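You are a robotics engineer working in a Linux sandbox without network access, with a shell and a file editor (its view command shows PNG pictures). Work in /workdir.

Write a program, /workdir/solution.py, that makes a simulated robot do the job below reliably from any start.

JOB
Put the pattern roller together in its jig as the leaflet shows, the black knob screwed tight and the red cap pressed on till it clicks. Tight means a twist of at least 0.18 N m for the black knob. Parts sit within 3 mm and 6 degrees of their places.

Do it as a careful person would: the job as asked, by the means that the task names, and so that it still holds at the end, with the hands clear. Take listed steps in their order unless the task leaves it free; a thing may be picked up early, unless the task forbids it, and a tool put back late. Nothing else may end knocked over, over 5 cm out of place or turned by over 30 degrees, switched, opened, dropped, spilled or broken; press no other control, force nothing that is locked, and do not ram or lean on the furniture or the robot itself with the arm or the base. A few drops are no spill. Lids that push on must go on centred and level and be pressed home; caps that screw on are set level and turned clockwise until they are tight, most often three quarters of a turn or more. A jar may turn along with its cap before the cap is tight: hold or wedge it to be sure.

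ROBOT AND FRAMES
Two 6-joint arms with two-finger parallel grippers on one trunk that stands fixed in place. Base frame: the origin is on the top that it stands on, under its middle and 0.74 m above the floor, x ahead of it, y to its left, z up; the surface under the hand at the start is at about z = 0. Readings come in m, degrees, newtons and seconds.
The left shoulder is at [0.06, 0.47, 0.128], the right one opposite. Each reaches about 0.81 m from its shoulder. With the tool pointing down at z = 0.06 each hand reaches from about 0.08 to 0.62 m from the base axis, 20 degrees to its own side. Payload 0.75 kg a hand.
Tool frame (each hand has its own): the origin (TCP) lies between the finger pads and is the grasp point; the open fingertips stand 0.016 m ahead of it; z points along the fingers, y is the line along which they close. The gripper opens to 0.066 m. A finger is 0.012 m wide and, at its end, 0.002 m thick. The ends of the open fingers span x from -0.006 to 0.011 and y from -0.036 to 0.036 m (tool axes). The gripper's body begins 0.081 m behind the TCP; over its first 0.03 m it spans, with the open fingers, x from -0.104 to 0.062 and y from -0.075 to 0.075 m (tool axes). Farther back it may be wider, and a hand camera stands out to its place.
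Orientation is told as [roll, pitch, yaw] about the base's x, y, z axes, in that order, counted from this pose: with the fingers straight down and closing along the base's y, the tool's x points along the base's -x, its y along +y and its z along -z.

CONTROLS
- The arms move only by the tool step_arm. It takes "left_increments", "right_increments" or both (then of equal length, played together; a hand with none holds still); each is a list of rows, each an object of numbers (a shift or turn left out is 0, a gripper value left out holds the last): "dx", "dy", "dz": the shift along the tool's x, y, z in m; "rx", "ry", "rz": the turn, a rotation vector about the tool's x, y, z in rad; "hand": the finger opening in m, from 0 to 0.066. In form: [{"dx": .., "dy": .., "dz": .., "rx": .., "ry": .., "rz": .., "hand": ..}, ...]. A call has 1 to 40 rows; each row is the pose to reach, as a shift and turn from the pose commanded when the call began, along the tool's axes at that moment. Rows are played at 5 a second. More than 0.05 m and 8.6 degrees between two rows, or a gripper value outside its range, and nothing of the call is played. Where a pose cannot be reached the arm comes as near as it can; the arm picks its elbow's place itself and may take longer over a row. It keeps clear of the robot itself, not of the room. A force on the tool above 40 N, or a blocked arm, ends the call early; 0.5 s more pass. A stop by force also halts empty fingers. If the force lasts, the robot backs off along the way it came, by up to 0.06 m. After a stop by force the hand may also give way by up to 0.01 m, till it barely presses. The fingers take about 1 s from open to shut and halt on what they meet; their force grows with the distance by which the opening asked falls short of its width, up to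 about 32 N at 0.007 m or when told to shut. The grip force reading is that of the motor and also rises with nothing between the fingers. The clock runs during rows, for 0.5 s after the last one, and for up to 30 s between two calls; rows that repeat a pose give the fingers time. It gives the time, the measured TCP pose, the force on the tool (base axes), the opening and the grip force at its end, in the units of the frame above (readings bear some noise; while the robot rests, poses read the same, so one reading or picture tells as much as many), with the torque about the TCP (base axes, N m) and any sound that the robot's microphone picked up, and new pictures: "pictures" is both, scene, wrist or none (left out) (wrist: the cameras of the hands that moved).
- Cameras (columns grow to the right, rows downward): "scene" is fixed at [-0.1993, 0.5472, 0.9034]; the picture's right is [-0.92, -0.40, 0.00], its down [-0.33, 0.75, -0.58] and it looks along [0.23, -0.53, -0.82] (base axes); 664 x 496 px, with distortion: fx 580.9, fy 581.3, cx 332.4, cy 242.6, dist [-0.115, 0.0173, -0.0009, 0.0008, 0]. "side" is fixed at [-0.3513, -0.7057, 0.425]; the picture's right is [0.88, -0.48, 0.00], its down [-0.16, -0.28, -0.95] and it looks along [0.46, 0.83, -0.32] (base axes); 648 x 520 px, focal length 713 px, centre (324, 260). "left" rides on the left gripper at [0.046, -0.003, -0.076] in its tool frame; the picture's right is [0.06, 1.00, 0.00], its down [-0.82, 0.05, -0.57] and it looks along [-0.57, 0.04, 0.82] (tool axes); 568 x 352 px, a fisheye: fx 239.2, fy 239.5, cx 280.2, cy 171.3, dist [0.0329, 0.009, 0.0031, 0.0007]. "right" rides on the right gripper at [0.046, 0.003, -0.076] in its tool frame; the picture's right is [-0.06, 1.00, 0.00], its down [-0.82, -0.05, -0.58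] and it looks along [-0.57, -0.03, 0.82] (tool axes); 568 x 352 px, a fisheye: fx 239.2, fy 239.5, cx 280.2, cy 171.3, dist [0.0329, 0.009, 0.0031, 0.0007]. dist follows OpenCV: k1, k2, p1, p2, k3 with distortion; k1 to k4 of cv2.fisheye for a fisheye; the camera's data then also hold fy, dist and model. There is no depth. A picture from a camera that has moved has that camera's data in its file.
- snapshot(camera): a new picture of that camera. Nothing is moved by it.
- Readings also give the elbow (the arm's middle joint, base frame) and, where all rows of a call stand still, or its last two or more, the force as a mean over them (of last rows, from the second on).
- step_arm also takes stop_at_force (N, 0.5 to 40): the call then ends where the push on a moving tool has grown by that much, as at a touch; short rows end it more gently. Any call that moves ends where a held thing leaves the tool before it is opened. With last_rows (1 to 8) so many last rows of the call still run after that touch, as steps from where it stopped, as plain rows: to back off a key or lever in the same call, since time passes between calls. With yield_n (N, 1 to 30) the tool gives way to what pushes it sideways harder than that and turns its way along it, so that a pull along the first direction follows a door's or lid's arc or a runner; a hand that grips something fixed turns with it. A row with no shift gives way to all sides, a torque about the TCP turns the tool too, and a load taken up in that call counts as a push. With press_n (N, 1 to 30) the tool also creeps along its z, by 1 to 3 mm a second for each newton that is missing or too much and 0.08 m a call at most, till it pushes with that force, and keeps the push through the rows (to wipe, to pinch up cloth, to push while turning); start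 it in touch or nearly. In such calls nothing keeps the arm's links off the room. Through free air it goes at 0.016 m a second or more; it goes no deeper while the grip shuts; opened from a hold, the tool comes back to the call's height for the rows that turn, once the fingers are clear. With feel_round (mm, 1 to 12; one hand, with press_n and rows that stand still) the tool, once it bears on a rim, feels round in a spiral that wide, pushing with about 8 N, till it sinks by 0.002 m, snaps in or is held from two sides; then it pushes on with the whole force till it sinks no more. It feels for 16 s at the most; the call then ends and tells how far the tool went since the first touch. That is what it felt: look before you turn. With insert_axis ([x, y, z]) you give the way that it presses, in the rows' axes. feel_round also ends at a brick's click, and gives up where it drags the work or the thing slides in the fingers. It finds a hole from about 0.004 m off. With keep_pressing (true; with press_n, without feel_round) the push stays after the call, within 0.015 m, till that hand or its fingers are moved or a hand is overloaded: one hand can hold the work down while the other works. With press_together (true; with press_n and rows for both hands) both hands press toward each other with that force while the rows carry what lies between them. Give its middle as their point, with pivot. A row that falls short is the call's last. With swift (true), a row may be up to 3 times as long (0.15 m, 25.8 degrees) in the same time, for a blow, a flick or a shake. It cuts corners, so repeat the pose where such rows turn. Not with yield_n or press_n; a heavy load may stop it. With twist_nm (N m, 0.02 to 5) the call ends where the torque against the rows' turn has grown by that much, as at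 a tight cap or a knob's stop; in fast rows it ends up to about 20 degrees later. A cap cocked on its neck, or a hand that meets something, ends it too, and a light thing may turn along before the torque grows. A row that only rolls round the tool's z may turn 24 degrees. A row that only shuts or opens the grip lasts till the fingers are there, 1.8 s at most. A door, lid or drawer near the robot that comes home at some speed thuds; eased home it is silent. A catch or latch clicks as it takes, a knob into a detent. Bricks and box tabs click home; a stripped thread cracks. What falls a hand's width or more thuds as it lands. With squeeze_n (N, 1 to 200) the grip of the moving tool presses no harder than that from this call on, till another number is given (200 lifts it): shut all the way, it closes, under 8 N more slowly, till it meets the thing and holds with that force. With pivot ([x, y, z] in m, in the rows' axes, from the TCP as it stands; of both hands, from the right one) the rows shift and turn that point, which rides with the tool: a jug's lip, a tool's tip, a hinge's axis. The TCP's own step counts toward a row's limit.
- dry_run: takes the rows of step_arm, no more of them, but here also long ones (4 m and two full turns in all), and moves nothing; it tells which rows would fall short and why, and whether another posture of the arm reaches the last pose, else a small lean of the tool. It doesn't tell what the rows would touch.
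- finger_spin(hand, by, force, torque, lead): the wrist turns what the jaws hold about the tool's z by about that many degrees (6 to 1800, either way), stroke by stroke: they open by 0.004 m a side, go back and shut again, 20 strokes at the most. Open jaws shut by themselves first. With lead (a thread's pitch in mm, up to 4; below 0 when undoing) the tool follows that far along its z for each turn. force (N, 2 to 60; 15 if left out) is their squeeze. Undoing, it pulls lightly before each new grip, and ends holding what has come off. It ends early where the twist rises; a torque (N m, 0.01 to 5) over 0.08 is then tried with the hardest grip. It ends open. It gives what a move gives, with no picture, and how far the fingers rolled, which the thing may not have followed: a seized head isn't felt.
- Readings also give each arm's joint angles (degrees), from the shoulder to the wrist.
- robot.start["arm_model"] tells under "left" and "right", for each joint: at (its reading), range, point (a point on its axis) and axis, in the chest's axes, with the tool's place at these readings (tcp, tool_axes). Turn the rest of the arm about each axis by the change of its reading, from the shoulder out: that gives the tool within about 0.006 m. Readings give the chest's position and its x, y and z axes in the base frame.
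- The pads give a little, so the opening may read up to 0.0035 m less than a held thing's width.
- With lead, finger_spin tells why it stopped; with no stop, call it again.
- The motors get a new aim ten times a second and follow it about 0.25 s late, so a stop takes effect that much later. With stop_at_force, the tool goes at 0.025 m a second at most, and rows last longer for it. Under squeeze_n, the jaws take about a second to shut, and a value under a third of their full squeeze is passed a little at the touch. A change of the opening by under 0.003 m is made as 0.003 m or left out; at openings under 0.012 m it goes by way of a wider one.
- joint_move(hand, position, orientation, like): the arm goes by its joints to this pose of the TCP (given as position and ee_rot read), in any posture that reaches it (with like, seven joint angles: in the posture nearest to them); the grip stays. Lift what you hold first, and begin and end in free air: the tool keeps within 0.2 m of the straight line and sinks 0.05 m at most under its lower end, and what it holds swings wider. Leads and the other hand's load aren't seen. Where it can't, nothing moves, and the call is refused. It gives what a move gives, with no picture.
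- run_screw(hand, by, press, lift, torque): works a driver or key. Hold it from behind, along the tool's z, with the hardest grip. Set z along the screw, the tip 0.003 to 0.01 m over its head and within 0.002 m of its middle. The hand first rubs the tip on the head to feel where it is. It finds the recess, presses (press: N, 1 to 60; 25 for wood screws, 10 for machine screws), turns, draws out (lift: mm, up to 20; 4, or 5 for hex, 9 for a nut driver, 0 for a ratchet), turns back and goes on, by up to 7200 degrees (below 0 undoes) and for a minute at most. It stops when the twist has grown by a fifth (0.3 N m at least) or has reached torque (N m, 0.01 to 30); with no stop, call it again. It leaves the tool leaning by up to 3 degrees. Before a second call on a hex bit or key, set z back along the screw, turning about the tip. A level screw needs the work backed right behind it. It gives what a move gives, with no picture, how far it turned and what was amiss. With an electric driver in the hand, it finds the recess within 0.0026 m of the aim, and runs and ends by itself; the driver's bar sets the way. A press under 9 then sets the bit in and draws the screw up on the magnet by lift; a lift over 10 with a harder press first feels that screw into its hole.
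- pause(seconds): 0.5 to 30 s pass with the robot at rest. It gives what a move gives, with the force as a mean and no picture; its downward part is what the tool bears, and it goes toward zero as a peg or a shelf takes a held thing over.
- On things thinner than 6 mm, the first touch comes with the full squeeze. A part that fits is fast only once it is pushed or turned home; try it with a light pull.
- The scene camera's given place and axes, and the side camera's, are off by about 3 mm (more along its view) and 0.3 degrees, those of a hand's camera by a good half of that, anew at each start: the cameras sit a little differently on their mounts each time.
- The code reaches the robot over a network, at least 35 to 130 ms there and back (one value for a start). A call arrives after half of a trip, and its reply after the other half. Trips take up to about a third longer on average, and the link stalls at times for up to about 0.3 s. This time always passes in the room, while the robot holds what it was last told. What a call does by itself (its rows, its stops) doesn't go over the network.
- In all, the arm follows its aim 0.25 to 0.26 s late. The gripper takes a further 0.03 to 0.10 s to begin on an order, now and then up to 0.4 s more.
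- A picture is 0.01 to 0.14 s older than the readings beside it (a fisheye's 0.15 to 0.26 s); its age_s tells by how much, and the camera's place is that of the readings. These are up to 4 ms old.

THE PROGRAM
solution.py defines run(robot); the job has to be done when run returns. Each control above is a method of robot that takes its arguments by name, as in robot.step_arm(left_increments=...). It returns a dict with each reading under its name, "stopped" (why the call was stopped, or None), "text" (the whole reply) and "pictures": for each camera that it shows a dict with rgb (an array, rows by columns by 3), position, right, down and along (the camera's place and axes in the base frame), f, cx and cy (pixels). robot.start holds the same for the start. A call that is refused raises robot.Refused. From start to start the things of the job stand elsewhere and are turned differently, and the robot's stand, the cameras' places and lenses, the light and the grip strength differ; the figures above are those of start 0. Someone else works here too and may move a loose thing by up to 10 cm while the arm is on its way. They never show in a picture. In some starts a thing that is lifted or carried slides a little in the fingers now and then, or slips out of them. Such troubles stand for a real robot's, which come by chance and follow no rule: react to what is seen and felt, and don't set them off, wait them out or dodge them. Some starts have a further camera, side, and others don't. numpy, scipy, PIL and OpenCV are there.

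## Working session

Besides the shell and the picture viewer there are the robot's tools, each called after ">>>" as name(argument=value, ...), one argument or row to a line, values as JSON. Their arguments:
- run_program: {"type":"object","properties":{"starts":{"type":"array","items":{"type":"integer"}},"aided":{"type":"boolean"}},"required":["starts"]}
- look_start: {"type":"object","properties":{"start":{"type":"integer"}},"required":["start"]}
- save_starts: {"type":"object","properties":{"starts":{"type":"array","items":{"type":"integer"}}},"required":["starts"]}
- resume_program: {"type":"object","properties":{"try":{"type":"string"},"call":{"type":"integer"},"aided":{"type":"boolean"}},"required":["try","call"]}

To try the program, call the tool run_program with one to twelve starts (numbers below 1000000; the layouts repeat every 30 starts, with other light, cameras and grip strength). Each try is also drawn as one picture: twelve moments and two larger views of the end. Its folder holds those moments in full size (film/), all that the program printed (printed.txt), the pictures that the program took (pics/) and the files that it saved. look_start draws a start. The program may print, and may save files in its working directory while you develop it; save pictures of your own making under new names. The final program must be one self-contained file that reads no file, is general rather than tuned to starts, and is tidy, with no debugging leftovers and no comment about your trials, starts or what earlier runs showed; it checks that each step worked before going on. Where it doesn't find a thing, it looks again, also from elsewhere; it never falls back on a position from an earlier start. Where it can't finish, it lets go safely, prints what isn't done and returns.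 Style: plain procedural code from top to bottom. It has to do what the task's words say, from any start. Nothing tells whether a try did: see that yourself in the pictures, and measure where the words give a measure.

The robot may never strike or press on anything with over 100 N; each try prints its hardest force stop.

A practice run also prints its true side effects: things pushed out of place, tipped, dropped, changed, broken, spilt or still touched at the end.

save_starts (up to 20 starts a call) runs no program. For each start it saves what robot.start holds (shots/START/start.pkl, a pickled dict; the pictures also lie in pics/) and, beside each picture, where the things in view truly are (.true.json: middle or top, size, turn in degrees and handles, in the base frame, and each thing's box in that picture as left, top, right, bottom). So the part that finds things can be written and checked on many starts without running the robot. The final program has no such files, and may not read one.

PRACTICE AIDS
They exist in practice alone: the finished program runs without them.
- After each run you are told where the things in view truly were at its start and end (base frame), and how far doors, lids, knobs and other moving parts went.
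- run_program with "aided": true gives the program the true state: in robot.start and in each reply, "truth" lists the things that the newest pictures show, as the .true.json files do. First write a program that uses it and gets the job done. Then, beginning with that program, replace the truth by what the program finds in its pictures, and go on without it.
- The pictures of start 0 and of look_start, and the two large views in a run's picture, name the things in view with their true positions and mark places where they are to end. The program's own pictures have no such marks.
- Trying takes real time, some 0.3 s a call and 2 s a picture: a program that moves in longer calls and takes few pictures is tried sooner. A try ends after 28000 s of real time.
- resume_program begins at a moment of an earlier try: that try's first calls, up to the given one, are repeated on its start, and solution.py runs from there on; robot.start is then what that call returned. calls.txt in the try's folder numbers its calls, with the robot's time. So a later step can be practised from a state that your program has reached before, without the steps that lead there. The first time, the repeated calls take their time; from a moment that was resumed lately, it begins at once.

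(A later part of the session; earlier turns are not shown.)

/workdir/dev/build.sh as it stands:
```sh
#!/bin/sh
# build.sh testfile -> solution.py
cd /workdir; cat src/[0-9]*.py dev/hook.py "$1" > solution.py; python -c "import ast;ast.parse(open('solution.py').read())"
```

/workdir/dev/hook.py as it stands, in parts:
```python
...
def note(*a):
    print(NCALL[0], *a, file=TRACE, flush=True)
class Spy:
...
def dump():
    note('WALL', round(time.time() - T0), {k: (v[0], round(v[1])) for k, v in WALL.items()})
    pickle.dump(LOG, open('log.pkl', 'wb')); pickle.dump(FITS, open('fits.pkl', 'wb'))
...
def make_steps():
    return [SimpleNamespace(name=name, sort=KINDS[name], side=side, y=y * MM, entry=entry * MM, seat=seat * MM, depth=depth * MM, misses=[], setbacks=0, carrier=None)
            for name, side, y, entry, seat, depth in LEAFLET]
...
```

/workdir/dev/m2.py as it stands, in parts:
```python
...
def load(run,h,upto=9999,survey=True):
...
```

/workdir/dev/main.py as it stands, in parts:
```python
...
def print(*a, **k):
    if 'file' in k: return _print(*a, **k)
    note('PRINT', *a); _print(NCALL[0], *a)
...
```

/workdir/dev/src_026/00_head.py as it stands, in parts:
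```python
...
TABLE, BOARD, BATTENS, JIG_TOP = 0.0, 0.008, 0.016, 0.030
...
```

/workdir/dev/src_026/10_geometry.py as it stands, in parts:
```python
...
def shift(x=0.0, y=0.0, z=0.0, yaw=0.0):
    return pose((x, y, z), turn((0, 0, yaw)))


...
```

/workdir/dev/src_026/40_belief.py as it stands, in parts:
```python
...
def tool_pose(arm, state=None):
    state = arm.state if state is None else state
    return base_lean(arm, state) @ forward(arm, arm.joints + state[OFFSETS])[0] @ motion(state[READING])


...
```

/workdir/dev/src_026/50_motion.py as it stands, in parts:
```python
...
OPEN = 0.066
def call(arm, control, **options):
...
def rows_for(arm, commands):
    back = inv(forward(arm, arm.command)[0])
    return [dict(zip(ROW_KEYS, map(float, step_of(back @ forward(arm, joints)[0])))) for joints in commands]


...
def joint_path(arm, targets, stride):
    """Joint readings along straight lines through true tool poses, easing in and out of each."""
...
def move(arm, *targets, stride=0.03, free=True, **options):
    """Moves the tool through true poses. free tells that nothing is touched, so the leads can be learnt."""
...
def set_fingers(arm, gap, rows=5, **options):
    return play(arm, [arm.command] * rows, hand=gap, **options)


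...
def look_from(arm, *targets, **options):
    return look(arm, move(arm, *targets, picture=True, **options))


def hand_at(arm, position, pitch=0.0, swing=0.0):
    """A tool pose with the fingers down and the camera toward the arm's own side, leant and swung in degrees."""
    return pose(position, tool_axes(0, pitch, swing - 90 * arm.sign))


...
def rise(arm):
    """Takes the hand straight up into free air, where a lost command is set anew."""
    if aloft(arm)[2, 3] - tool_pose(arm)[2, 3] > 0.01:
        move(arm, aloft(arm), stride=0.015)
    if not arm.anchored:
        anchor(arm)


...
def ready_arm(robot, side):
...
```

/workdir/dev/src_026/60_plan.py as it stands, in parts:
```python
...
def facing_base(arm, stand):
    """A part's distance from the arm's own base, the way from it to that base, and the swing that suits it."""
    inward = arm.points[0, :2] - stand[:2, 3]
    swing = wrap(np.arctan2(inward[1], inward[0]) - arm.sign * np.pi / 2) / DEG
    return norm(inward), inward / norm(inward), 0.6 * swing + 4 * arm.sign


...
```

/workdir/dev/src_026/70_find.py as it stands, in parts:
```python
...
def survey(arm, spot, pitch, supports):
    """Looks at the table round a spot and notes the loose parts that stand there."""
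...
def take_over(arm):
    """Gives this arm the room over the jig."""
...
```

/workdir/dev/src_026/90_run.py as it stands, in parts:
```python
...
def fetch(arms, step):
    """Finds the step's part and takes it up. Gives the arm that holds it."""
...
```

View /workdir/runs/026_start79/film.png

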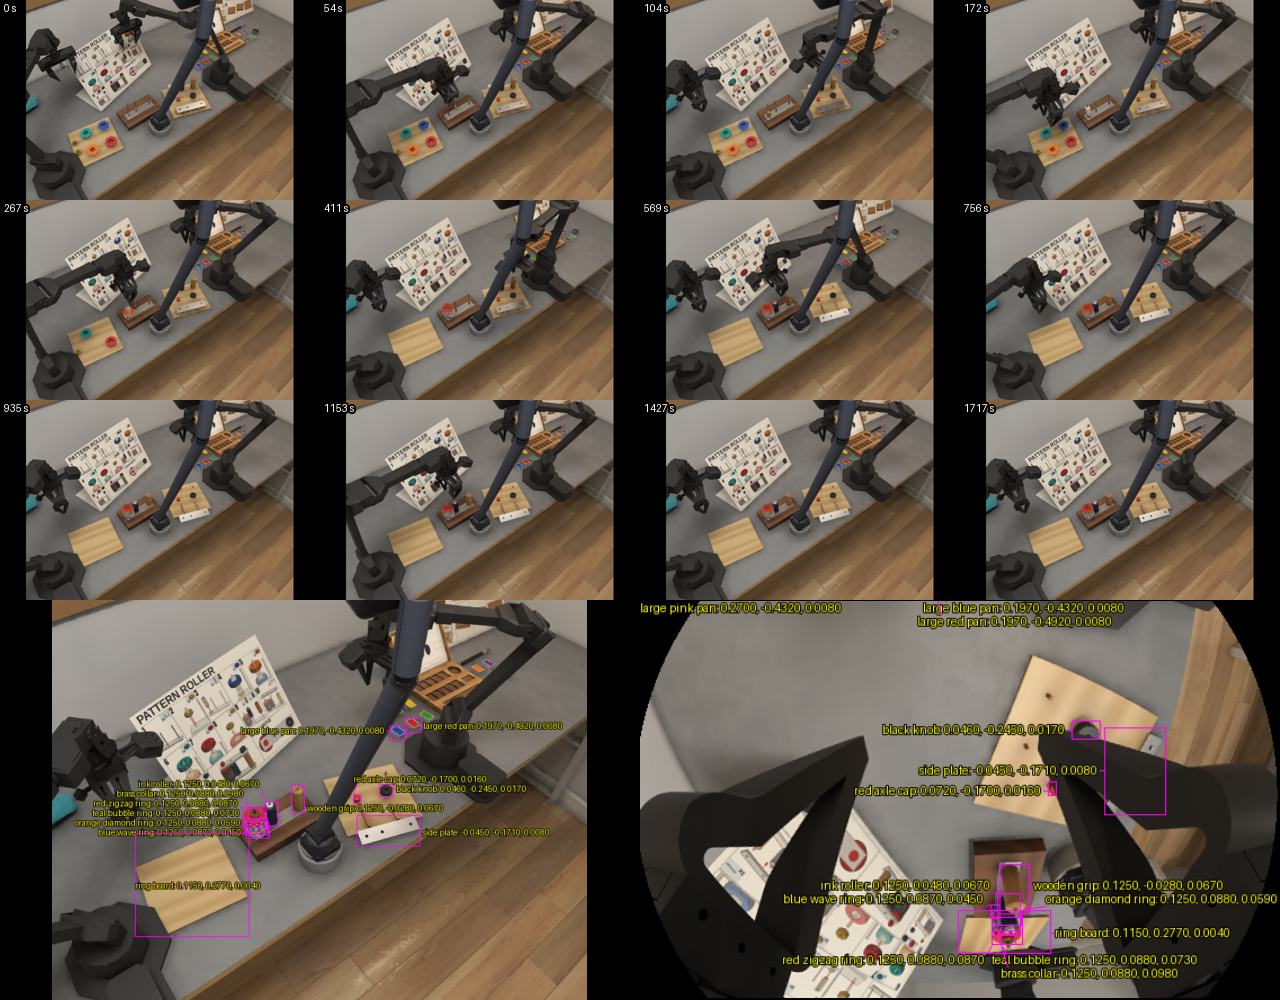

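```bash
cd /workdir && python dev/ov.py 026_start79 2 1.4 272:plate 289:plate && python - <<'E'
exec(open('/workdir/dev/lib.py').read())
for run,calls,h in (('026_start79',(279,280,281,282),'right'),('026_start71',(15,16,17,18),'left')):
    L=pickle.load(open(f'runs/{run}/log.pkl','rb'))
    for c in calls:
        n,kw,r=L[c]; print(c,n,r['time_s'],r[h+'_position'],r[h+'_finger_gap'],r[h+'_finger_force'],r.get('heard'),len(kw.get(h+'_increments',[])))
    print(r['text'][:0], [round(-x['dz']*1000) for x in L[calls[2]][1][h+'_increments']])
E
grep -l "left the tool" runs/*/trace.txt runs/*/printed.txt
```

```text
279 step_arm 557.2 [-0.0001, -0.183, 0.0247] 0.0352 27.5 None 7
280 step_arm 559.2 [-0.0011, -0.182, 0.061] 0.0352 27.9 None 7
281 step_arm 561.6 [-0.0031, -0.182, 0.1512] 0.0 21.6 None 26
282 step_arm 563.3 [-0.0025, -0.1821, 0.1512] 0.01 0.0 None 4
 [13, 29, 49, 69, 86, 98, 94, 94, 94, 100, 94, 94, 94, 94, 93, 91, 90, 89, 87, 86, 84, 83, 82, 82, 82, 82]
15 step_arm 43.5 [0.1244, 0.3629, 0.0279] 0.0228 24.7 None 7
16 step_arm 45.5 [0.1251, 0.3598, 0.0649] 0.0228 24.3 None 7
17 step_arm 47.7 [0.1247, 0.3602, 0.1436] 0.0 19.2 None 21
18 step_arm 49.3 [0.1247, 0.3602, 0.1435] 0.01 0.1 None 4
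 [13, 29, 49, 70, 86, 98, 99, 102, 105, 108, 112, 116, 121, 125, 129, 133, 136, 138, 141, 141, 141]
runs/018_start0/trace.txt
runs/026_start71/trace.txt
runs/026_start79/trace.txt
runs/018_start0/printed.txt
runs/026_start71/printed.txt
runs/026_start79/printed.txt
```

View /workdir/dev/a.png

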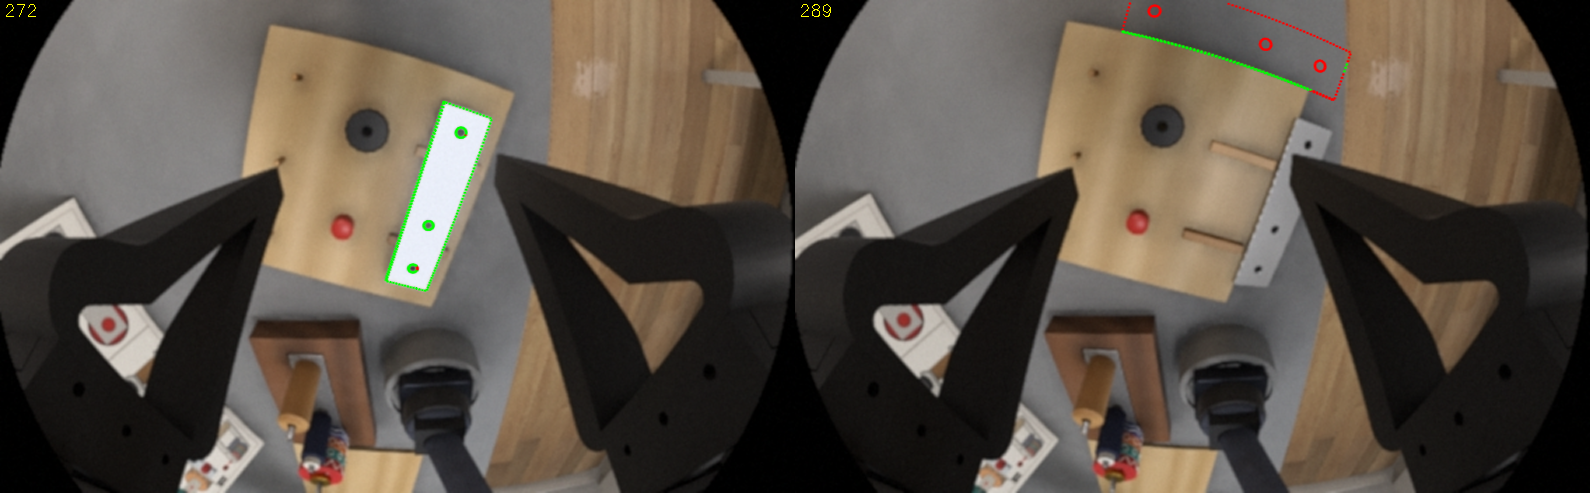

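```bash
cd /workdir
cat > dev/p2.py <<'E'
# drop each part from a little height and record how it comes to rest
def print(*a, **k):
    if 'file' in k: return __builtins__['print'](*a, **k) if isinstance(__builtins__, dict) else __builtins__.print(*a, **k)
    note('PRINT', *a)
def run(robot):
    robot = Spy(robot)
    rng = np.random.default_rng(int(abs(robot.start['left_position'][0]) * 1e4) + int(robot.start['pictures']['left']['rgb'].sum() % 1000))
    try:
        arms = {side: ready_arm(robot, side) for side in ('left', 'right')}
        steps = make_steps()
        for arm, other in zip(arms.values(), reversed(arms.values())):
            arm.other, arm.placed, arm.to_do = other, [], steps
        global sightings
        old = sightings
        def sightings(arms, step):
            home = arms[step.side]; take_over(home)
            for spot, pitch in (((0.11, 0.26 if home.sign > 0 else -0.18), 16), ((0.03, 0.24 * home.sign), 10)):
                survey(home, spot, pitch, [BOARD])
                things = [t for t in home.around if t.sort is step.sort and t.merit > 0.6]
                if things:
                    yield home, max(things[:2], key=lambda thing: facing_base(home, thing.pose)[0]); return
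        for i in (0, 2, 3, 1, 7, 8, 9, 10, 11):
            step = steps[i]; note('STEP', step.name)
            try:
                arm = fetch(arms, step); arm.load = None
                cmds = [j + arm.leads.mean(0) for j in joint_path(arm, [shift(z=z) @ tool_pose(arm) for z in (0.012, 0.028, 0.047, 0.066, 0.083)], 1)]
                cmds = cmds[::max(1, len(cmds) // 5)][:5]
                rows = rows_for(arm, cmds); k = int(rng.integers(1, 3))
                rows = [dict(r, hand=float(min(OPEN, arm.gap + 0.008))) if j >= k else r for j, r in enumerate(rows)]
                call(arm, 'step_arm', **{arm.side + '_increments': rows}); arm.command = cmds[-1]
                rise(arm); p = tool_pose(arm)[:3, 3]
                r = move(arm, hand_at(arm, (max(p[0], 0.03), np.clip(p[1], -0.3, 0.3), 0.18), 10), hand=OPEN, picture=True)
                t = r.get('truth', []); t = t['things'] if isinstance(t, dict) else t
                note('DROP', step.name, [(x['name'][-10:], x['centre'], x.get('tilt')) for x in t if any(w in x['name'] for w in step.name.split()[-1:] if w != 'ring') or step.name.split()[0] in x['name'] and 'ring' in x['name']])
                if i in (3, 8, 11):
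                    for x, y in ((0.03, 0.24), (0.2, 0.27), (0.12, 0.14), (-0.03, 0.2)):
                        look_from(arm, hand_at(arm, (x, y * arm.sign, 0.18), 8), hand=OPEN)
            except Setback as e:
                note('FAIL', step.name, e)
                for arm in arms.values():
                    if arm.busy: arm.load = None; set_fingers(arm, OPEN); rise(arm)
    finally:
        dump()
E
sh dev/build.sh dev/p2.py
```

```text
(no output)
```

>>> run_program(
  starts=[1,2,3,4,5,7,9,10],
  aided=true,
)

```text
start 1: the program ran to its end; ended at 329 s after 141 calls; force stops 0; side effects: none; picture: runs/027_start1/film.png
truly, at the start (base frame, m): blue wave ring middle [0.15, 0.212, 0.015], turned -90.0 degrees; orange diamond ring middle [0.055, 0.297, 0.015], turned -78.0 degrees; teal bubble ring middle [0.15, 0.297, 0.015], turned -66.0 degrees; red zigzag ring middle [0.055, 0.212, 0.015], turned -54.0 degrees; brass collar middle [0.078, 0.358, 0.012], turned 90.0 degrees; brass collar middle [0.128, 0.358, 0.012], turned 90.0 degrees; square core middle [0.156, -0.161, 0.036], turned -97.0 degrees; ink roller middle [0.148, -0.225, 0.044], turned -97.0 degrees; wooden grip middle [0.14, -0.29, 0.044], turned -97.0 degrees; side plate middle [0.025, -0.209, 0.019], turned -97.0 degrees; black knob middle [0.083, -0.257, 0.017], turned 83.0 degrees; red axle cap middle [0.094, -0.178, 0.016], turned 83.0 degrees; pattern roller leaflet middle [0.395, 0.051, 0.133], turned -85.0 degrees; roller frame middle [0.125, 0.03, 0.072], turned -90.0 degrees; roller jig middle [0.125, 0.03, 0.015], turned -90.0 degrees; roller parts board middle [0.087, -0.217, 0.011], turned -97.0 degrees
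truly, at the end (base frame, m): blue wave ring middle [0.149, 0.216, 0.015], turned -90.0 degrees; orange diamond ring middle [0.058, 0.302, 0.015], turned -78.0 degrees; teal bubble ring middle [0.15, 0.297, 0.015], turned -66.0 degrees; red zigzag ring middle [0.055, 0.212, 0.015], turned -54.0 degrees; brass collar middle [0.078, 0.358, 0.012], turned 90.0 degrees; brass collar middle [0.126, 0.361, 0.012], turned 88.0 degrees; square core middle [0.157, -0.163, 0.036], turned -95.0 degrees; ink roller middle [0.126, -0.267, 0.02], turned 143.0 degrees; wooden grip middle [0.14, -0.292, 0.044], turned -91.0 degrees; side plate middle [0.027, -0.215, 0.019], turned -98.0 degrees; black knob middle [0.079, -0.263, 0.017], turned 88.0 degrees; red axle cap middle [0.095, -0.181, 0.016], turned 79.0 degrees; roller parts board middle [0.087, -0.219, 0.011], turned -98.0 degrees; ring board middle [0.1, 0.275, 0.004], turned -90.0 degrees; roller frame middle [0.125, 0.03, 0.072], turned -90.0 degrees; roller jig middle [0.125, 0.03, 0.015], turned -90.0 degrees

start 2: the program ran to its end; ended at 323 s after 140 calls; force stops 0; side effects: none; picture: runs/027_start2/film.png
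truly, at the start (base frame, m): blue wave ring middle [0.15, 0.212, 0.015], turned -90.0 degrees; orange diamond ring middle [0.055, 0.297, 0.015], turned -78.0 degrees; teal bubble ring middle [0.15, 0.297, 0.015], turned -66.0 degrees; red zigzag ring middle [0.055, 0.212, 0.015], turned -54.0 degrees; brass collar middle [0.078, 0.358, 0.012], turned 90.0 degrees; brass collar middle [0.128, 0.358, 0.012], turned 90.0 degrees; square core middle [0.138, -0.143, 0.036], turned -99.0 degrees; ink roller middle [0.128, -0.207, 0.044], turned -99.0 degrees; wooden grip middle [0.118, -0.271, 0.044], turned -99.0 degrees; side plate middle [0.006, -0.188, 0.019], turned -99.0 degrees; black knob middle [0.063, -0.237, 0.017], turned 81.0 degrees; red axle cap middle [0.075, -0.158, 0.016], turned 81.0 degrees; pattern roller leaflet middle [0.403, -0.076, 0.133], turned -70.0 degrees; roller frame middle [0.125, 0.03, 0.072], turned -90.0 degrees; roller jig middle [0.125, 0.03, 0.015], turned -90.0 degrees; ring board middle [0.1, 0.275, 0.004], turned -90.0 degrees
truly, at the end (base frame, m): blue wave ring middle [0.147, 0.217, 0.015], turned -90.0 degrees; orange diamond ring middle [0.054, 0.3, 0.015], turned -78.0 degrees; teal bubble ring middle [0.15, 0.297, 0.015], turned -66.0 degrees; red zigzag ring middle [0.055, 0.212, 0.015], turned -54.0 degrees; brass collar middle [0.078, 0.358, 0.012], turned 90.0 degrees; brass collar middle [0.125, 0.359, 0.012], turned 87.0 degrees; square core middle [0.139, -0.146, 0.036], turned -99.0 degrees; ink roller middle [0.105, -0.249, 0.02], turned 140.0 degrees; wooden grip middle [0.118, -0.275, 0.044], turned -95.0 degrees; side plate middle [0.006, -0.191, 0.019], turned -99.0 degrees; black knob middle [0.062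, -0.243, 0.017], turned 86.0 degrees; red axle cap middle [0.076, -0.164, 0.016], turned 81.0 degrees; roller parts board middle [0.067, -0.2, 0.011], turned -99.0 degrees; ring board middle [0.1, 0.275, 0.004], turned -90.0 degrees; roller frame middle [0.125, 0.03, 0.072], turned -90.0 degrees; roller jig middle [0.125, 0.03, 0.015], turned -90.0 degrees

start 3: the program ran to its end; ended at 316 s after 136 calls; force stops 0; side effects: none; picture: runs/027_start3/film.png
truly, at the start (base frame, m): blue wave ring middle [0.16, 0.209, 0.015], turned -92.0 degrees; orange diamond ring middle [0.068, 0.297, 0.015], turned -80.0 degrees; teal bubble ring middle [0.163, 0.294, 0.015], turned -68.0 degrees; red zigzag ring middle [0.065, 0.212, 0.015], turned -56.0 degrees; brass collar middle [0.093, 0.357, 0.012], turned 88.0 degrees; brass collar middle [0.143, 0.355, 0.012], turned 88.0 degrees; square core middle [0.14, -0.149, 0.036], turned -85.0 degrees; ink roller middle [0.146, -0.214, 0.044], turned -85.0 degrees; wooden grip middle [0.152, -0.278, 0.044], turned -85.0 degrees; side plate middle [0.022, -0.225, 0.019], turned -85.0 degrees; black knob middle [0.09, -0.259, 0.017], turned 95.0 degrees; red axle cap middle [0.082, -0.179, 0.016], turned 95.0 degrees; pattern roller leaflet middle [0.403, -0.07, 0.133], turned -71.0 degrees; roller frame middle [0.125, 0.03, 0.072], turned -90.0 degrees; roller jig middle [0.125, 0.03, 0.015], turned -90.0 degrees; ring board middle [0.112, 0.274, 0.004], turned -92.0 degrees
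truly, at the end (base frame, m): blue wave ring middle [0.143, 0.234, 0.015], turned -92.0 degrees; orange diamond ring middle [0.07, 0.299, 0.015], turned -81.0 degrees; teal bubble ring middle [0.163, 0.294, 0.015], turned -68.0 degrees; red zigzag ring middle [0.065, 0.212, 0.015], turned -56.0 degrees; brass collar middle [0.093, 0.357, 0.012], turned 88.0 degrees; brass collar middle [0.14, 0.357, 0.012], turned 79.0 degrees; square core middle [0.14, -0.149, 0.036], turned -95.0 degrees; ink roller middle [0.146, -0.214, 0.044], turned -96.0 degrees; wooden grip middle [0.152, -0.279, 0.044], turned -95.0 degrees; side plate middle [0.023, -0.225, 0.019], turned -85.0 degrees; black knob middle [0.088, -0.26, 0.017], turned 81.0 degrees; red axle cap middle [0.083, -0.18, 0.016], turned 101.0 degrees; roller parts board middle [0.085, -0.219, 0.011], turned -85.0 degrees; ring board middle [0.112, 0.274, 0.004], turned -92.0 degrees; roller frame middle [0.125, 0.03, 0.072], turned -90.0 degrees; roller jig middle [0.125, 0.03, 0.015], turned -90.0 degrees

start 4: the program ran to its end; ended at 333 s after 143 calls; force stops 0; side effects: none; picture: runs/027_start4/film.png
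truly, at the start (base frame, m): blue wave ring middle [0.15, 0.212, 0.015], turned -90.0 degrees; orange diamond ring middle [0.055, 0.297, 0.015], turned -78.0 degrees; teal bubble ring middle [0.15, 0.297, 0.015], turned -66.0 degrees; red zigzag ring middle [0.055, 0.212, 0.015], turned -54.0 degrees; brass collar middle [0.078, 0.358, 0.012], turned 90.0 degrees; brass collar middle [0.128, 0.358, 0.012], turned 90.0 degrees; square core middle [0.133, -0.174, 0.036], turned -105.0 degrees; ink roller middle [0.116, -0.237, 0.044], turned -105.0 degrees; wooden grip middle [0.098, -0.3, 0.044], turned -105.0 degrees; side plate middle [-0.004, -0.204, 0.019], turned -105.0 degrees; black knob middle [0.047, -0.26, 0.017], turned 75.0 degrees; red axle cap middle [0.068, -0.182, 0.016], turned 75.0 degrees; pattern roller leaflet middle [0.41, -0.016, 0.133], turned -94.0 degrees; roller frame middle [0.125, 0.03, 0.072], turned -90.0 degrees; roller jig middle [0.125, 0.03, 0.015], turned -90.0 degrees; ring board middle [0.1, 0.275, 0.004], turned -90.0 degrees
truly, at the end (base frame, m): blue wave ring middle [0.147, 0.216, 0.015], turned -89.0 degrees; orange diamond ring middle [0.055, 0.3, 0.015], turned -78.0 degrees; teal bubble ring middle [0.15, 0.297, 0.015], turned -66.0 degrees; red zigzag ring middle [0.055, 0.212, 0.015], turned -54.0 degrees; brass collar middle [0.078, 0.358, 0.012], turned 90.0 degrees; brass collar middle [0.125, 0.36, 0.012], turned 87.0 degrees; square core middle [0.132, -0.175, 0.036], turned -105.0 degrees; ink roller middle [0.115, -0.237, 0.044], turned -104.0 degrees; wooden grip middle [0.099, -0.3, 0.044], turned -104.0 degrees; side plate middle [-0.003, -0.205, 0.019], turned -106.0 degrees; black knob middle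 [0.049, -0.262, 0.017], turned 76.0 degrees; red axle cap middle [0.069, -0.184, 0.016], turned 77.0 degrees; roller parts board middle [0.056, -0.221, 0.011], turned -106.0 degrees; ring board middle [0.1, 0.275, 0.004], turned -90.0 degrees; roller frame middle [0.125, 0.03, 0.072], turned -90.0 degrees; roller jig middle [0.125, 0.03, 0.015], turned -90.0 degrees

start 5: the program ran to its end; ended at 310 s after 125 calls; force stops 0; side effects: none; picture: runs/027_start5/film.png
truly, at the start (base frame, m): blue wave ring middle [0.149, 0.208, 0.015], turned -95.0 degrees; orange diamond ring middle [0.061, 0.3, 0.015], turned -83.0 degrees; teal bubble ring middle [0.155, 0.293, 0.015], turned -71.0 degrees; red zigzag ring middle [0.054, 0.215, 0.015], turned -59.0 degrees; brass collar middle [0.088, 0.359, 0.012], turned 85.0 degrees; brass collar middle [0.138, 0.355, 0.012], turned 85.0 degrees; square core middle [0.137, -0.142, 0.036], turned -83.0 degrees; ink roller middle [0.146, -0.207, 0.044], turned -83.0 degrees; wooden grip middle [0.154, -0.271, 0.044], turned -83.0 degrees; side plate middle [0.023, -0.222, 0.019], turned -83.0 degrees; black knob middle [0.091, -0.254, 0.017], turned 97.0 degrees; red axle cap middle [0.081, -0.175, 0.016], turned 97.0 degrees; pattern roller leaflet middle [0.402, 0.107, 0.133], turned -102.0 degrees; roller frame middle [0.125, 0.03, 0.072], turned -90.0 degrees; roller jig middle [0.125, 0.03, 0.015], turned -90.0 degrees; roller parts board middle [0.084, -0.215, 0.011], turned -83.0 degrees
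truly, at the end (base frame, m): blue wave ring middle [0.146, 0.213, 0.015], turned -94.0 degrees; orange diamond ring middle [0.058, 0.304, 0.015], turned -83.0 degrees; teal bubble ring middle [0.155, 0.293, 0.015], turned -71.0 degrees; red zigzag ring middle [0.054, 0.215, 0.015], turned -59.0 degrees; brass collar middle [0.088, 0.359, 0.012], turned 85.0 degrees; brass collar middle [0.134, 0.357, 0.012], turned 75.0 degrees; square core middle [0.138, -0.143, 0.036], turned -83.0 degrees; ink roller middle [0.146, -0.208, 0.044], turned -90.0 degrees; wooden grip middle [0.154, -0.273, 0.044], turned -89.0 degrees; side plate middle [0.024, -0.228, 0.019], turned -83.0 degrees; black knob middle [0.092, -0.255, 0.017], turned 106.0 degrees; red axle cap middle [0.081, -0.178, 0.016], turned 99.0 degrees; roller parts board middle [0.084, -0.216, 0.011], turned -83.0 degrees; ring board middle [0.104, 0.275, 0.004], turned -95.0 degrees; roller frame middle [0.125, 0.03, 0.072], turned -90.0 degrees; pattern roller leaflet middle [0.402, 0.107, 0.133], turned -102.0 degrees

start 7: the program ran to its end; ended at 328 s after 139 calls; force stops 0; side effects: none; picture: runs/027_start7/film.png
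truly, at the start (base frame, m): blue wave ring middle [0.152, 0.21, 0.015], turned -98.0 degrees; orange diamond ring middle [0.069, 0.307, 0.015], turned -86.0 degrees; teal bubble ring middle [0.164, 0.294, 0.015], turned -74.0 degrees; red zigzag ring middle [0.058, 0.223, 0.015], turned -62.0 degrees; brass collar middle [0.1, 0.364, 0.012], turned 82.0 degrees; brass collar middle [0.15, 0.358, 0.012], turned 82.0 degrees; square core middle [0.151, -0.159, 0.036], turned -104.0 degrees; ink roller middle [0.136, -0.222, 0.044], turned -104.0 degrees; wooden grip middle [0.12, -0.285, 0.044], turned -104.0 degrees; side plate middle [0.015, -0.193, 0.019], turned -104.0 degrees; black knob middle [0.068, -0.247, 0.017], turned 76.0 degrees; red axle cap middle [0.087, -0.169, 0.016], turned 76.0 degrees; pattern roller leaflet middle [0.451, 0.106, 0.133], turned -93.0 degrees; roller frame middle [0.125, 0.03, 0.072], turned -90.0 degrees; roller jig middle [0.125, 0.03, 0.015], turned -90.0 degrees; ring board middle [0.111, 0.279, 0.004], turned -98.0 degrees
truly, at the end (base frame, m): blue wave ring middle [0.151, 0.215, 0.015], turned -97.0 degrees; orange diamond ring middle [0.068, 0.309, 0.015], turned -86.0 degrees; teal bubble ring middle [0.164, 0.294, 0.015], turned -74.0 degrees; red zigzag ring middle [0.058, 0.223, 0.015], turned -62.0 degrees; brass collar middle [0.1, 0.364, 0.012], turned 82.0 degrees; brass collar middle [0.149, 0.361, 0.012], turned 81.0 degrees; square core middle [0.128, -0.184, 0.017], turned -35.0 degrees; ink roller middle [0.136, -0.224, 0.044], turned -102.0 degrees; wooden grip middle [0.119, -0.287, 0.044], turned -98.0 degrees; side plate middle [0.017, -0.199, 0.019], turned -104.0 degrees; black knob middle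 [0.062, -0.252, 0.017], turned 80.0 degrees; red axle cap middle [0.087, -0.173, 0.016], turned 72.0 degrees; roller parts board middle [0.075, -0.209, 0.011], turned -104.0 degrees; ring board middle [0.111, 0.279, 0.004], turned -98.0 degrees; roller frame middle [0.125, 0.03, 0.072], turned -90.0 degrees; roller jig middle [0.125, 0.03, 0.015], turned -90.0 degrees

start 9: the program ran to its end; ended at 318 s after 137 calls; force stops 0; side effects: none; picture: runs/027_start9/film.png
truly, at the start (base frame, m): blue wave ring middle [0.16, 0.208, 0.015], turned -96.0 degrees; orange diamond ring middle [0.074, 0.302, 0.015], turned -84.0 degrees; teal bubble ring middle [0.168, 0.293, 0.015], turned -72.0 degrees; red zigzag ring middle [0.065, 0.218, 0.015], turned -60.0 degrees; brass collar middle [0.102, 0.361, 0.012], turned 84.0 degrees; brass collar middle [0.152, 0.356, 0.012], turned 84.0 degrees; square core middle [0.14, -0.143, 0.036], turned -94.0 degrees; ink roller middle [0.135, -0.208, 0.044], turned -94.0 degrees; wooden grip middle [0.131, -0.273, 0.044], turned -94.0 degrees; side plate middle [0.012, -0.2, 0.019], turned -94.0 degrees; black knob middle [0.073, -0.244, 0.017], turned 86.0 degrees; red axle cap middle [0.078, -0.164, 0.016], turned 86.0 degrees; pattern roller leaflet middle [0.421, 0.067, 0.133], turned -92.0 degrees; roller frame middle [0.125, 0.03, 0.072], turned -90.0 degrees; roller jig middle [0.125, 0.03, 0.015], turned -90.0 degrees; ring board middle [0.116, 0.276, 0.004], turned -96.0 degrees
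truly, at the end (base frame, m): blue wave ring middle [0.159, 0.212, 0.015], turned -95.0 degrees; orange diamond ring middle [0.073, 0.303, 0.015], turned -84.0 degrees; teal bubble ring middle [0.168, 0.293, 0.015], turned -72.0 degrees; red zigzag ring middle [0.065, 0.218, 0.015], turned -60.0 degrees; brass collar middle [0.102, 0.361, 0.012], turned 84.0 degrees; brass collar middle [0.152, 0.355, 0.012], turned 74.0 degrees; square core middle [0.14, -0.144, 0.036], turned -92.0 degrees; ink roller middle [0.135, -0.209, 0.044], turned -82.0 degrees; wooden grip middle [0.13, -0.273, 0.044], turned -89.0 degrees; side plate middle [0.013, -0.202, 0.019], turned -94.0 degrees; black knob middle [0.073, -0.248, 0.017], turned 86.0 degrees; red axle cap middle [0.074, -0.166, 0.016], turned 79.0 degrees; roller parts board middle [0.073, -0.205, 0.011], turned -94.0 degrees; ring board middle [0.116, 0.276, 0.004], turned -96.0 degrees; roller frame middle [0.125, 0.03, 0.072], turned -90.0 degrees; roller jig middle [0.125, 0.03, 0.015], turned -90.0 degrees

start 10: the program ran to its end; ended at 311 s after 133 calls; force stops 0; side effects: none; picture: runs/027_start10/film.png
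truly, at the start (base frame, m): blue wave ring middle [0.15, 0.212, 0.015], turned -90.0 degrees; orange diamond ring middle [0.055, 0.297, 0.015], turned -78.0 degrees; teal bubble ring middle [0.15, 0.297, 0.015], turned -66.0 degrees; red zigzag ring middle [0.055, 0.212, 0.015], turned -54.0 degrees; brass collar middle [0.078, 0.358, 0.012], turned 90.0 degrees; brass collar middle [0.128, 0.358, 0.012], turned 90.0 degrees; square core middle [0.125, -0.134, 0.036], turned -95.0 degrees; ink roller middle [0.119, -0.199, 0.044], turned -95.0 degrees; wooden grip middle [0.113, -0.264, 0.044], turned -95.0 degrees; side plate middle [-0.004, -0.187, 0.019], turned -95.0 degrees; black knob middle [0.056, -0.233, 0.017], turned 85.0 degrees; red axle cap middle [0.063, -0.153, 0.016], turned 85.0 degrees; pattern roller leaflet middle [0.408, 0.089, 0.133], turned -105.0 degrees; roller frame middle [0.125, 0.03, 0.072], turned -90.0 degrees; roller jig middle [0.125, 0.03, 0.015], turned -90.0 degrees; ring board middle [0.1, 0.275, 0.004], turned -90.0 degrees
truly, at the end (base frame, m): blue wave ring middle [0.125, 0.229, 0.015], turned -88.0 degrees; orange diamond ring middle [0.056, 0.301, 0.015], turned -78.0 degrees; teal bubble ring middle [0.15, 0.297, 0.015], turned -66.0 degrees; red zigzag ring middle [0.055, 0.212, 0.015], turned -54.0 degrees; brass collar middle [0.078, 0.358, 0.012], turned 90.0 degrees; brass collar middle [0.127, 0.361, 0.012], turned 83.0 degrees; square core middle [0.125, -0.137, 0.036], turned -96.0 degrees; ink roller middle [0.119, -0.201, 0.044], turned -86.0 degrees; wooden grip middle [0.112, -0.266, 0.044], turned -83.0 degrees; side plate middle [-0.005, -0.191, 0.019], turned -96.0 degrees; black knob middle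 [0.054, -0.237, 0.017], turned 82.0 degrees; red axle cap middle [0.065, -0.156, 0.016], turned 80.0 degrees; roller parts board middle [0.057, -0.195, 0.011], turned -96.0 degrees; ring board middle [0.1, 0.275, 0.004], turned -90.0 degrees; roller frame middle [0.125, 0.03, 0.072], turned -90.0 degrees; roller jig middle [0.125, 0.03, 0.015], turned -90.0 degrees
```

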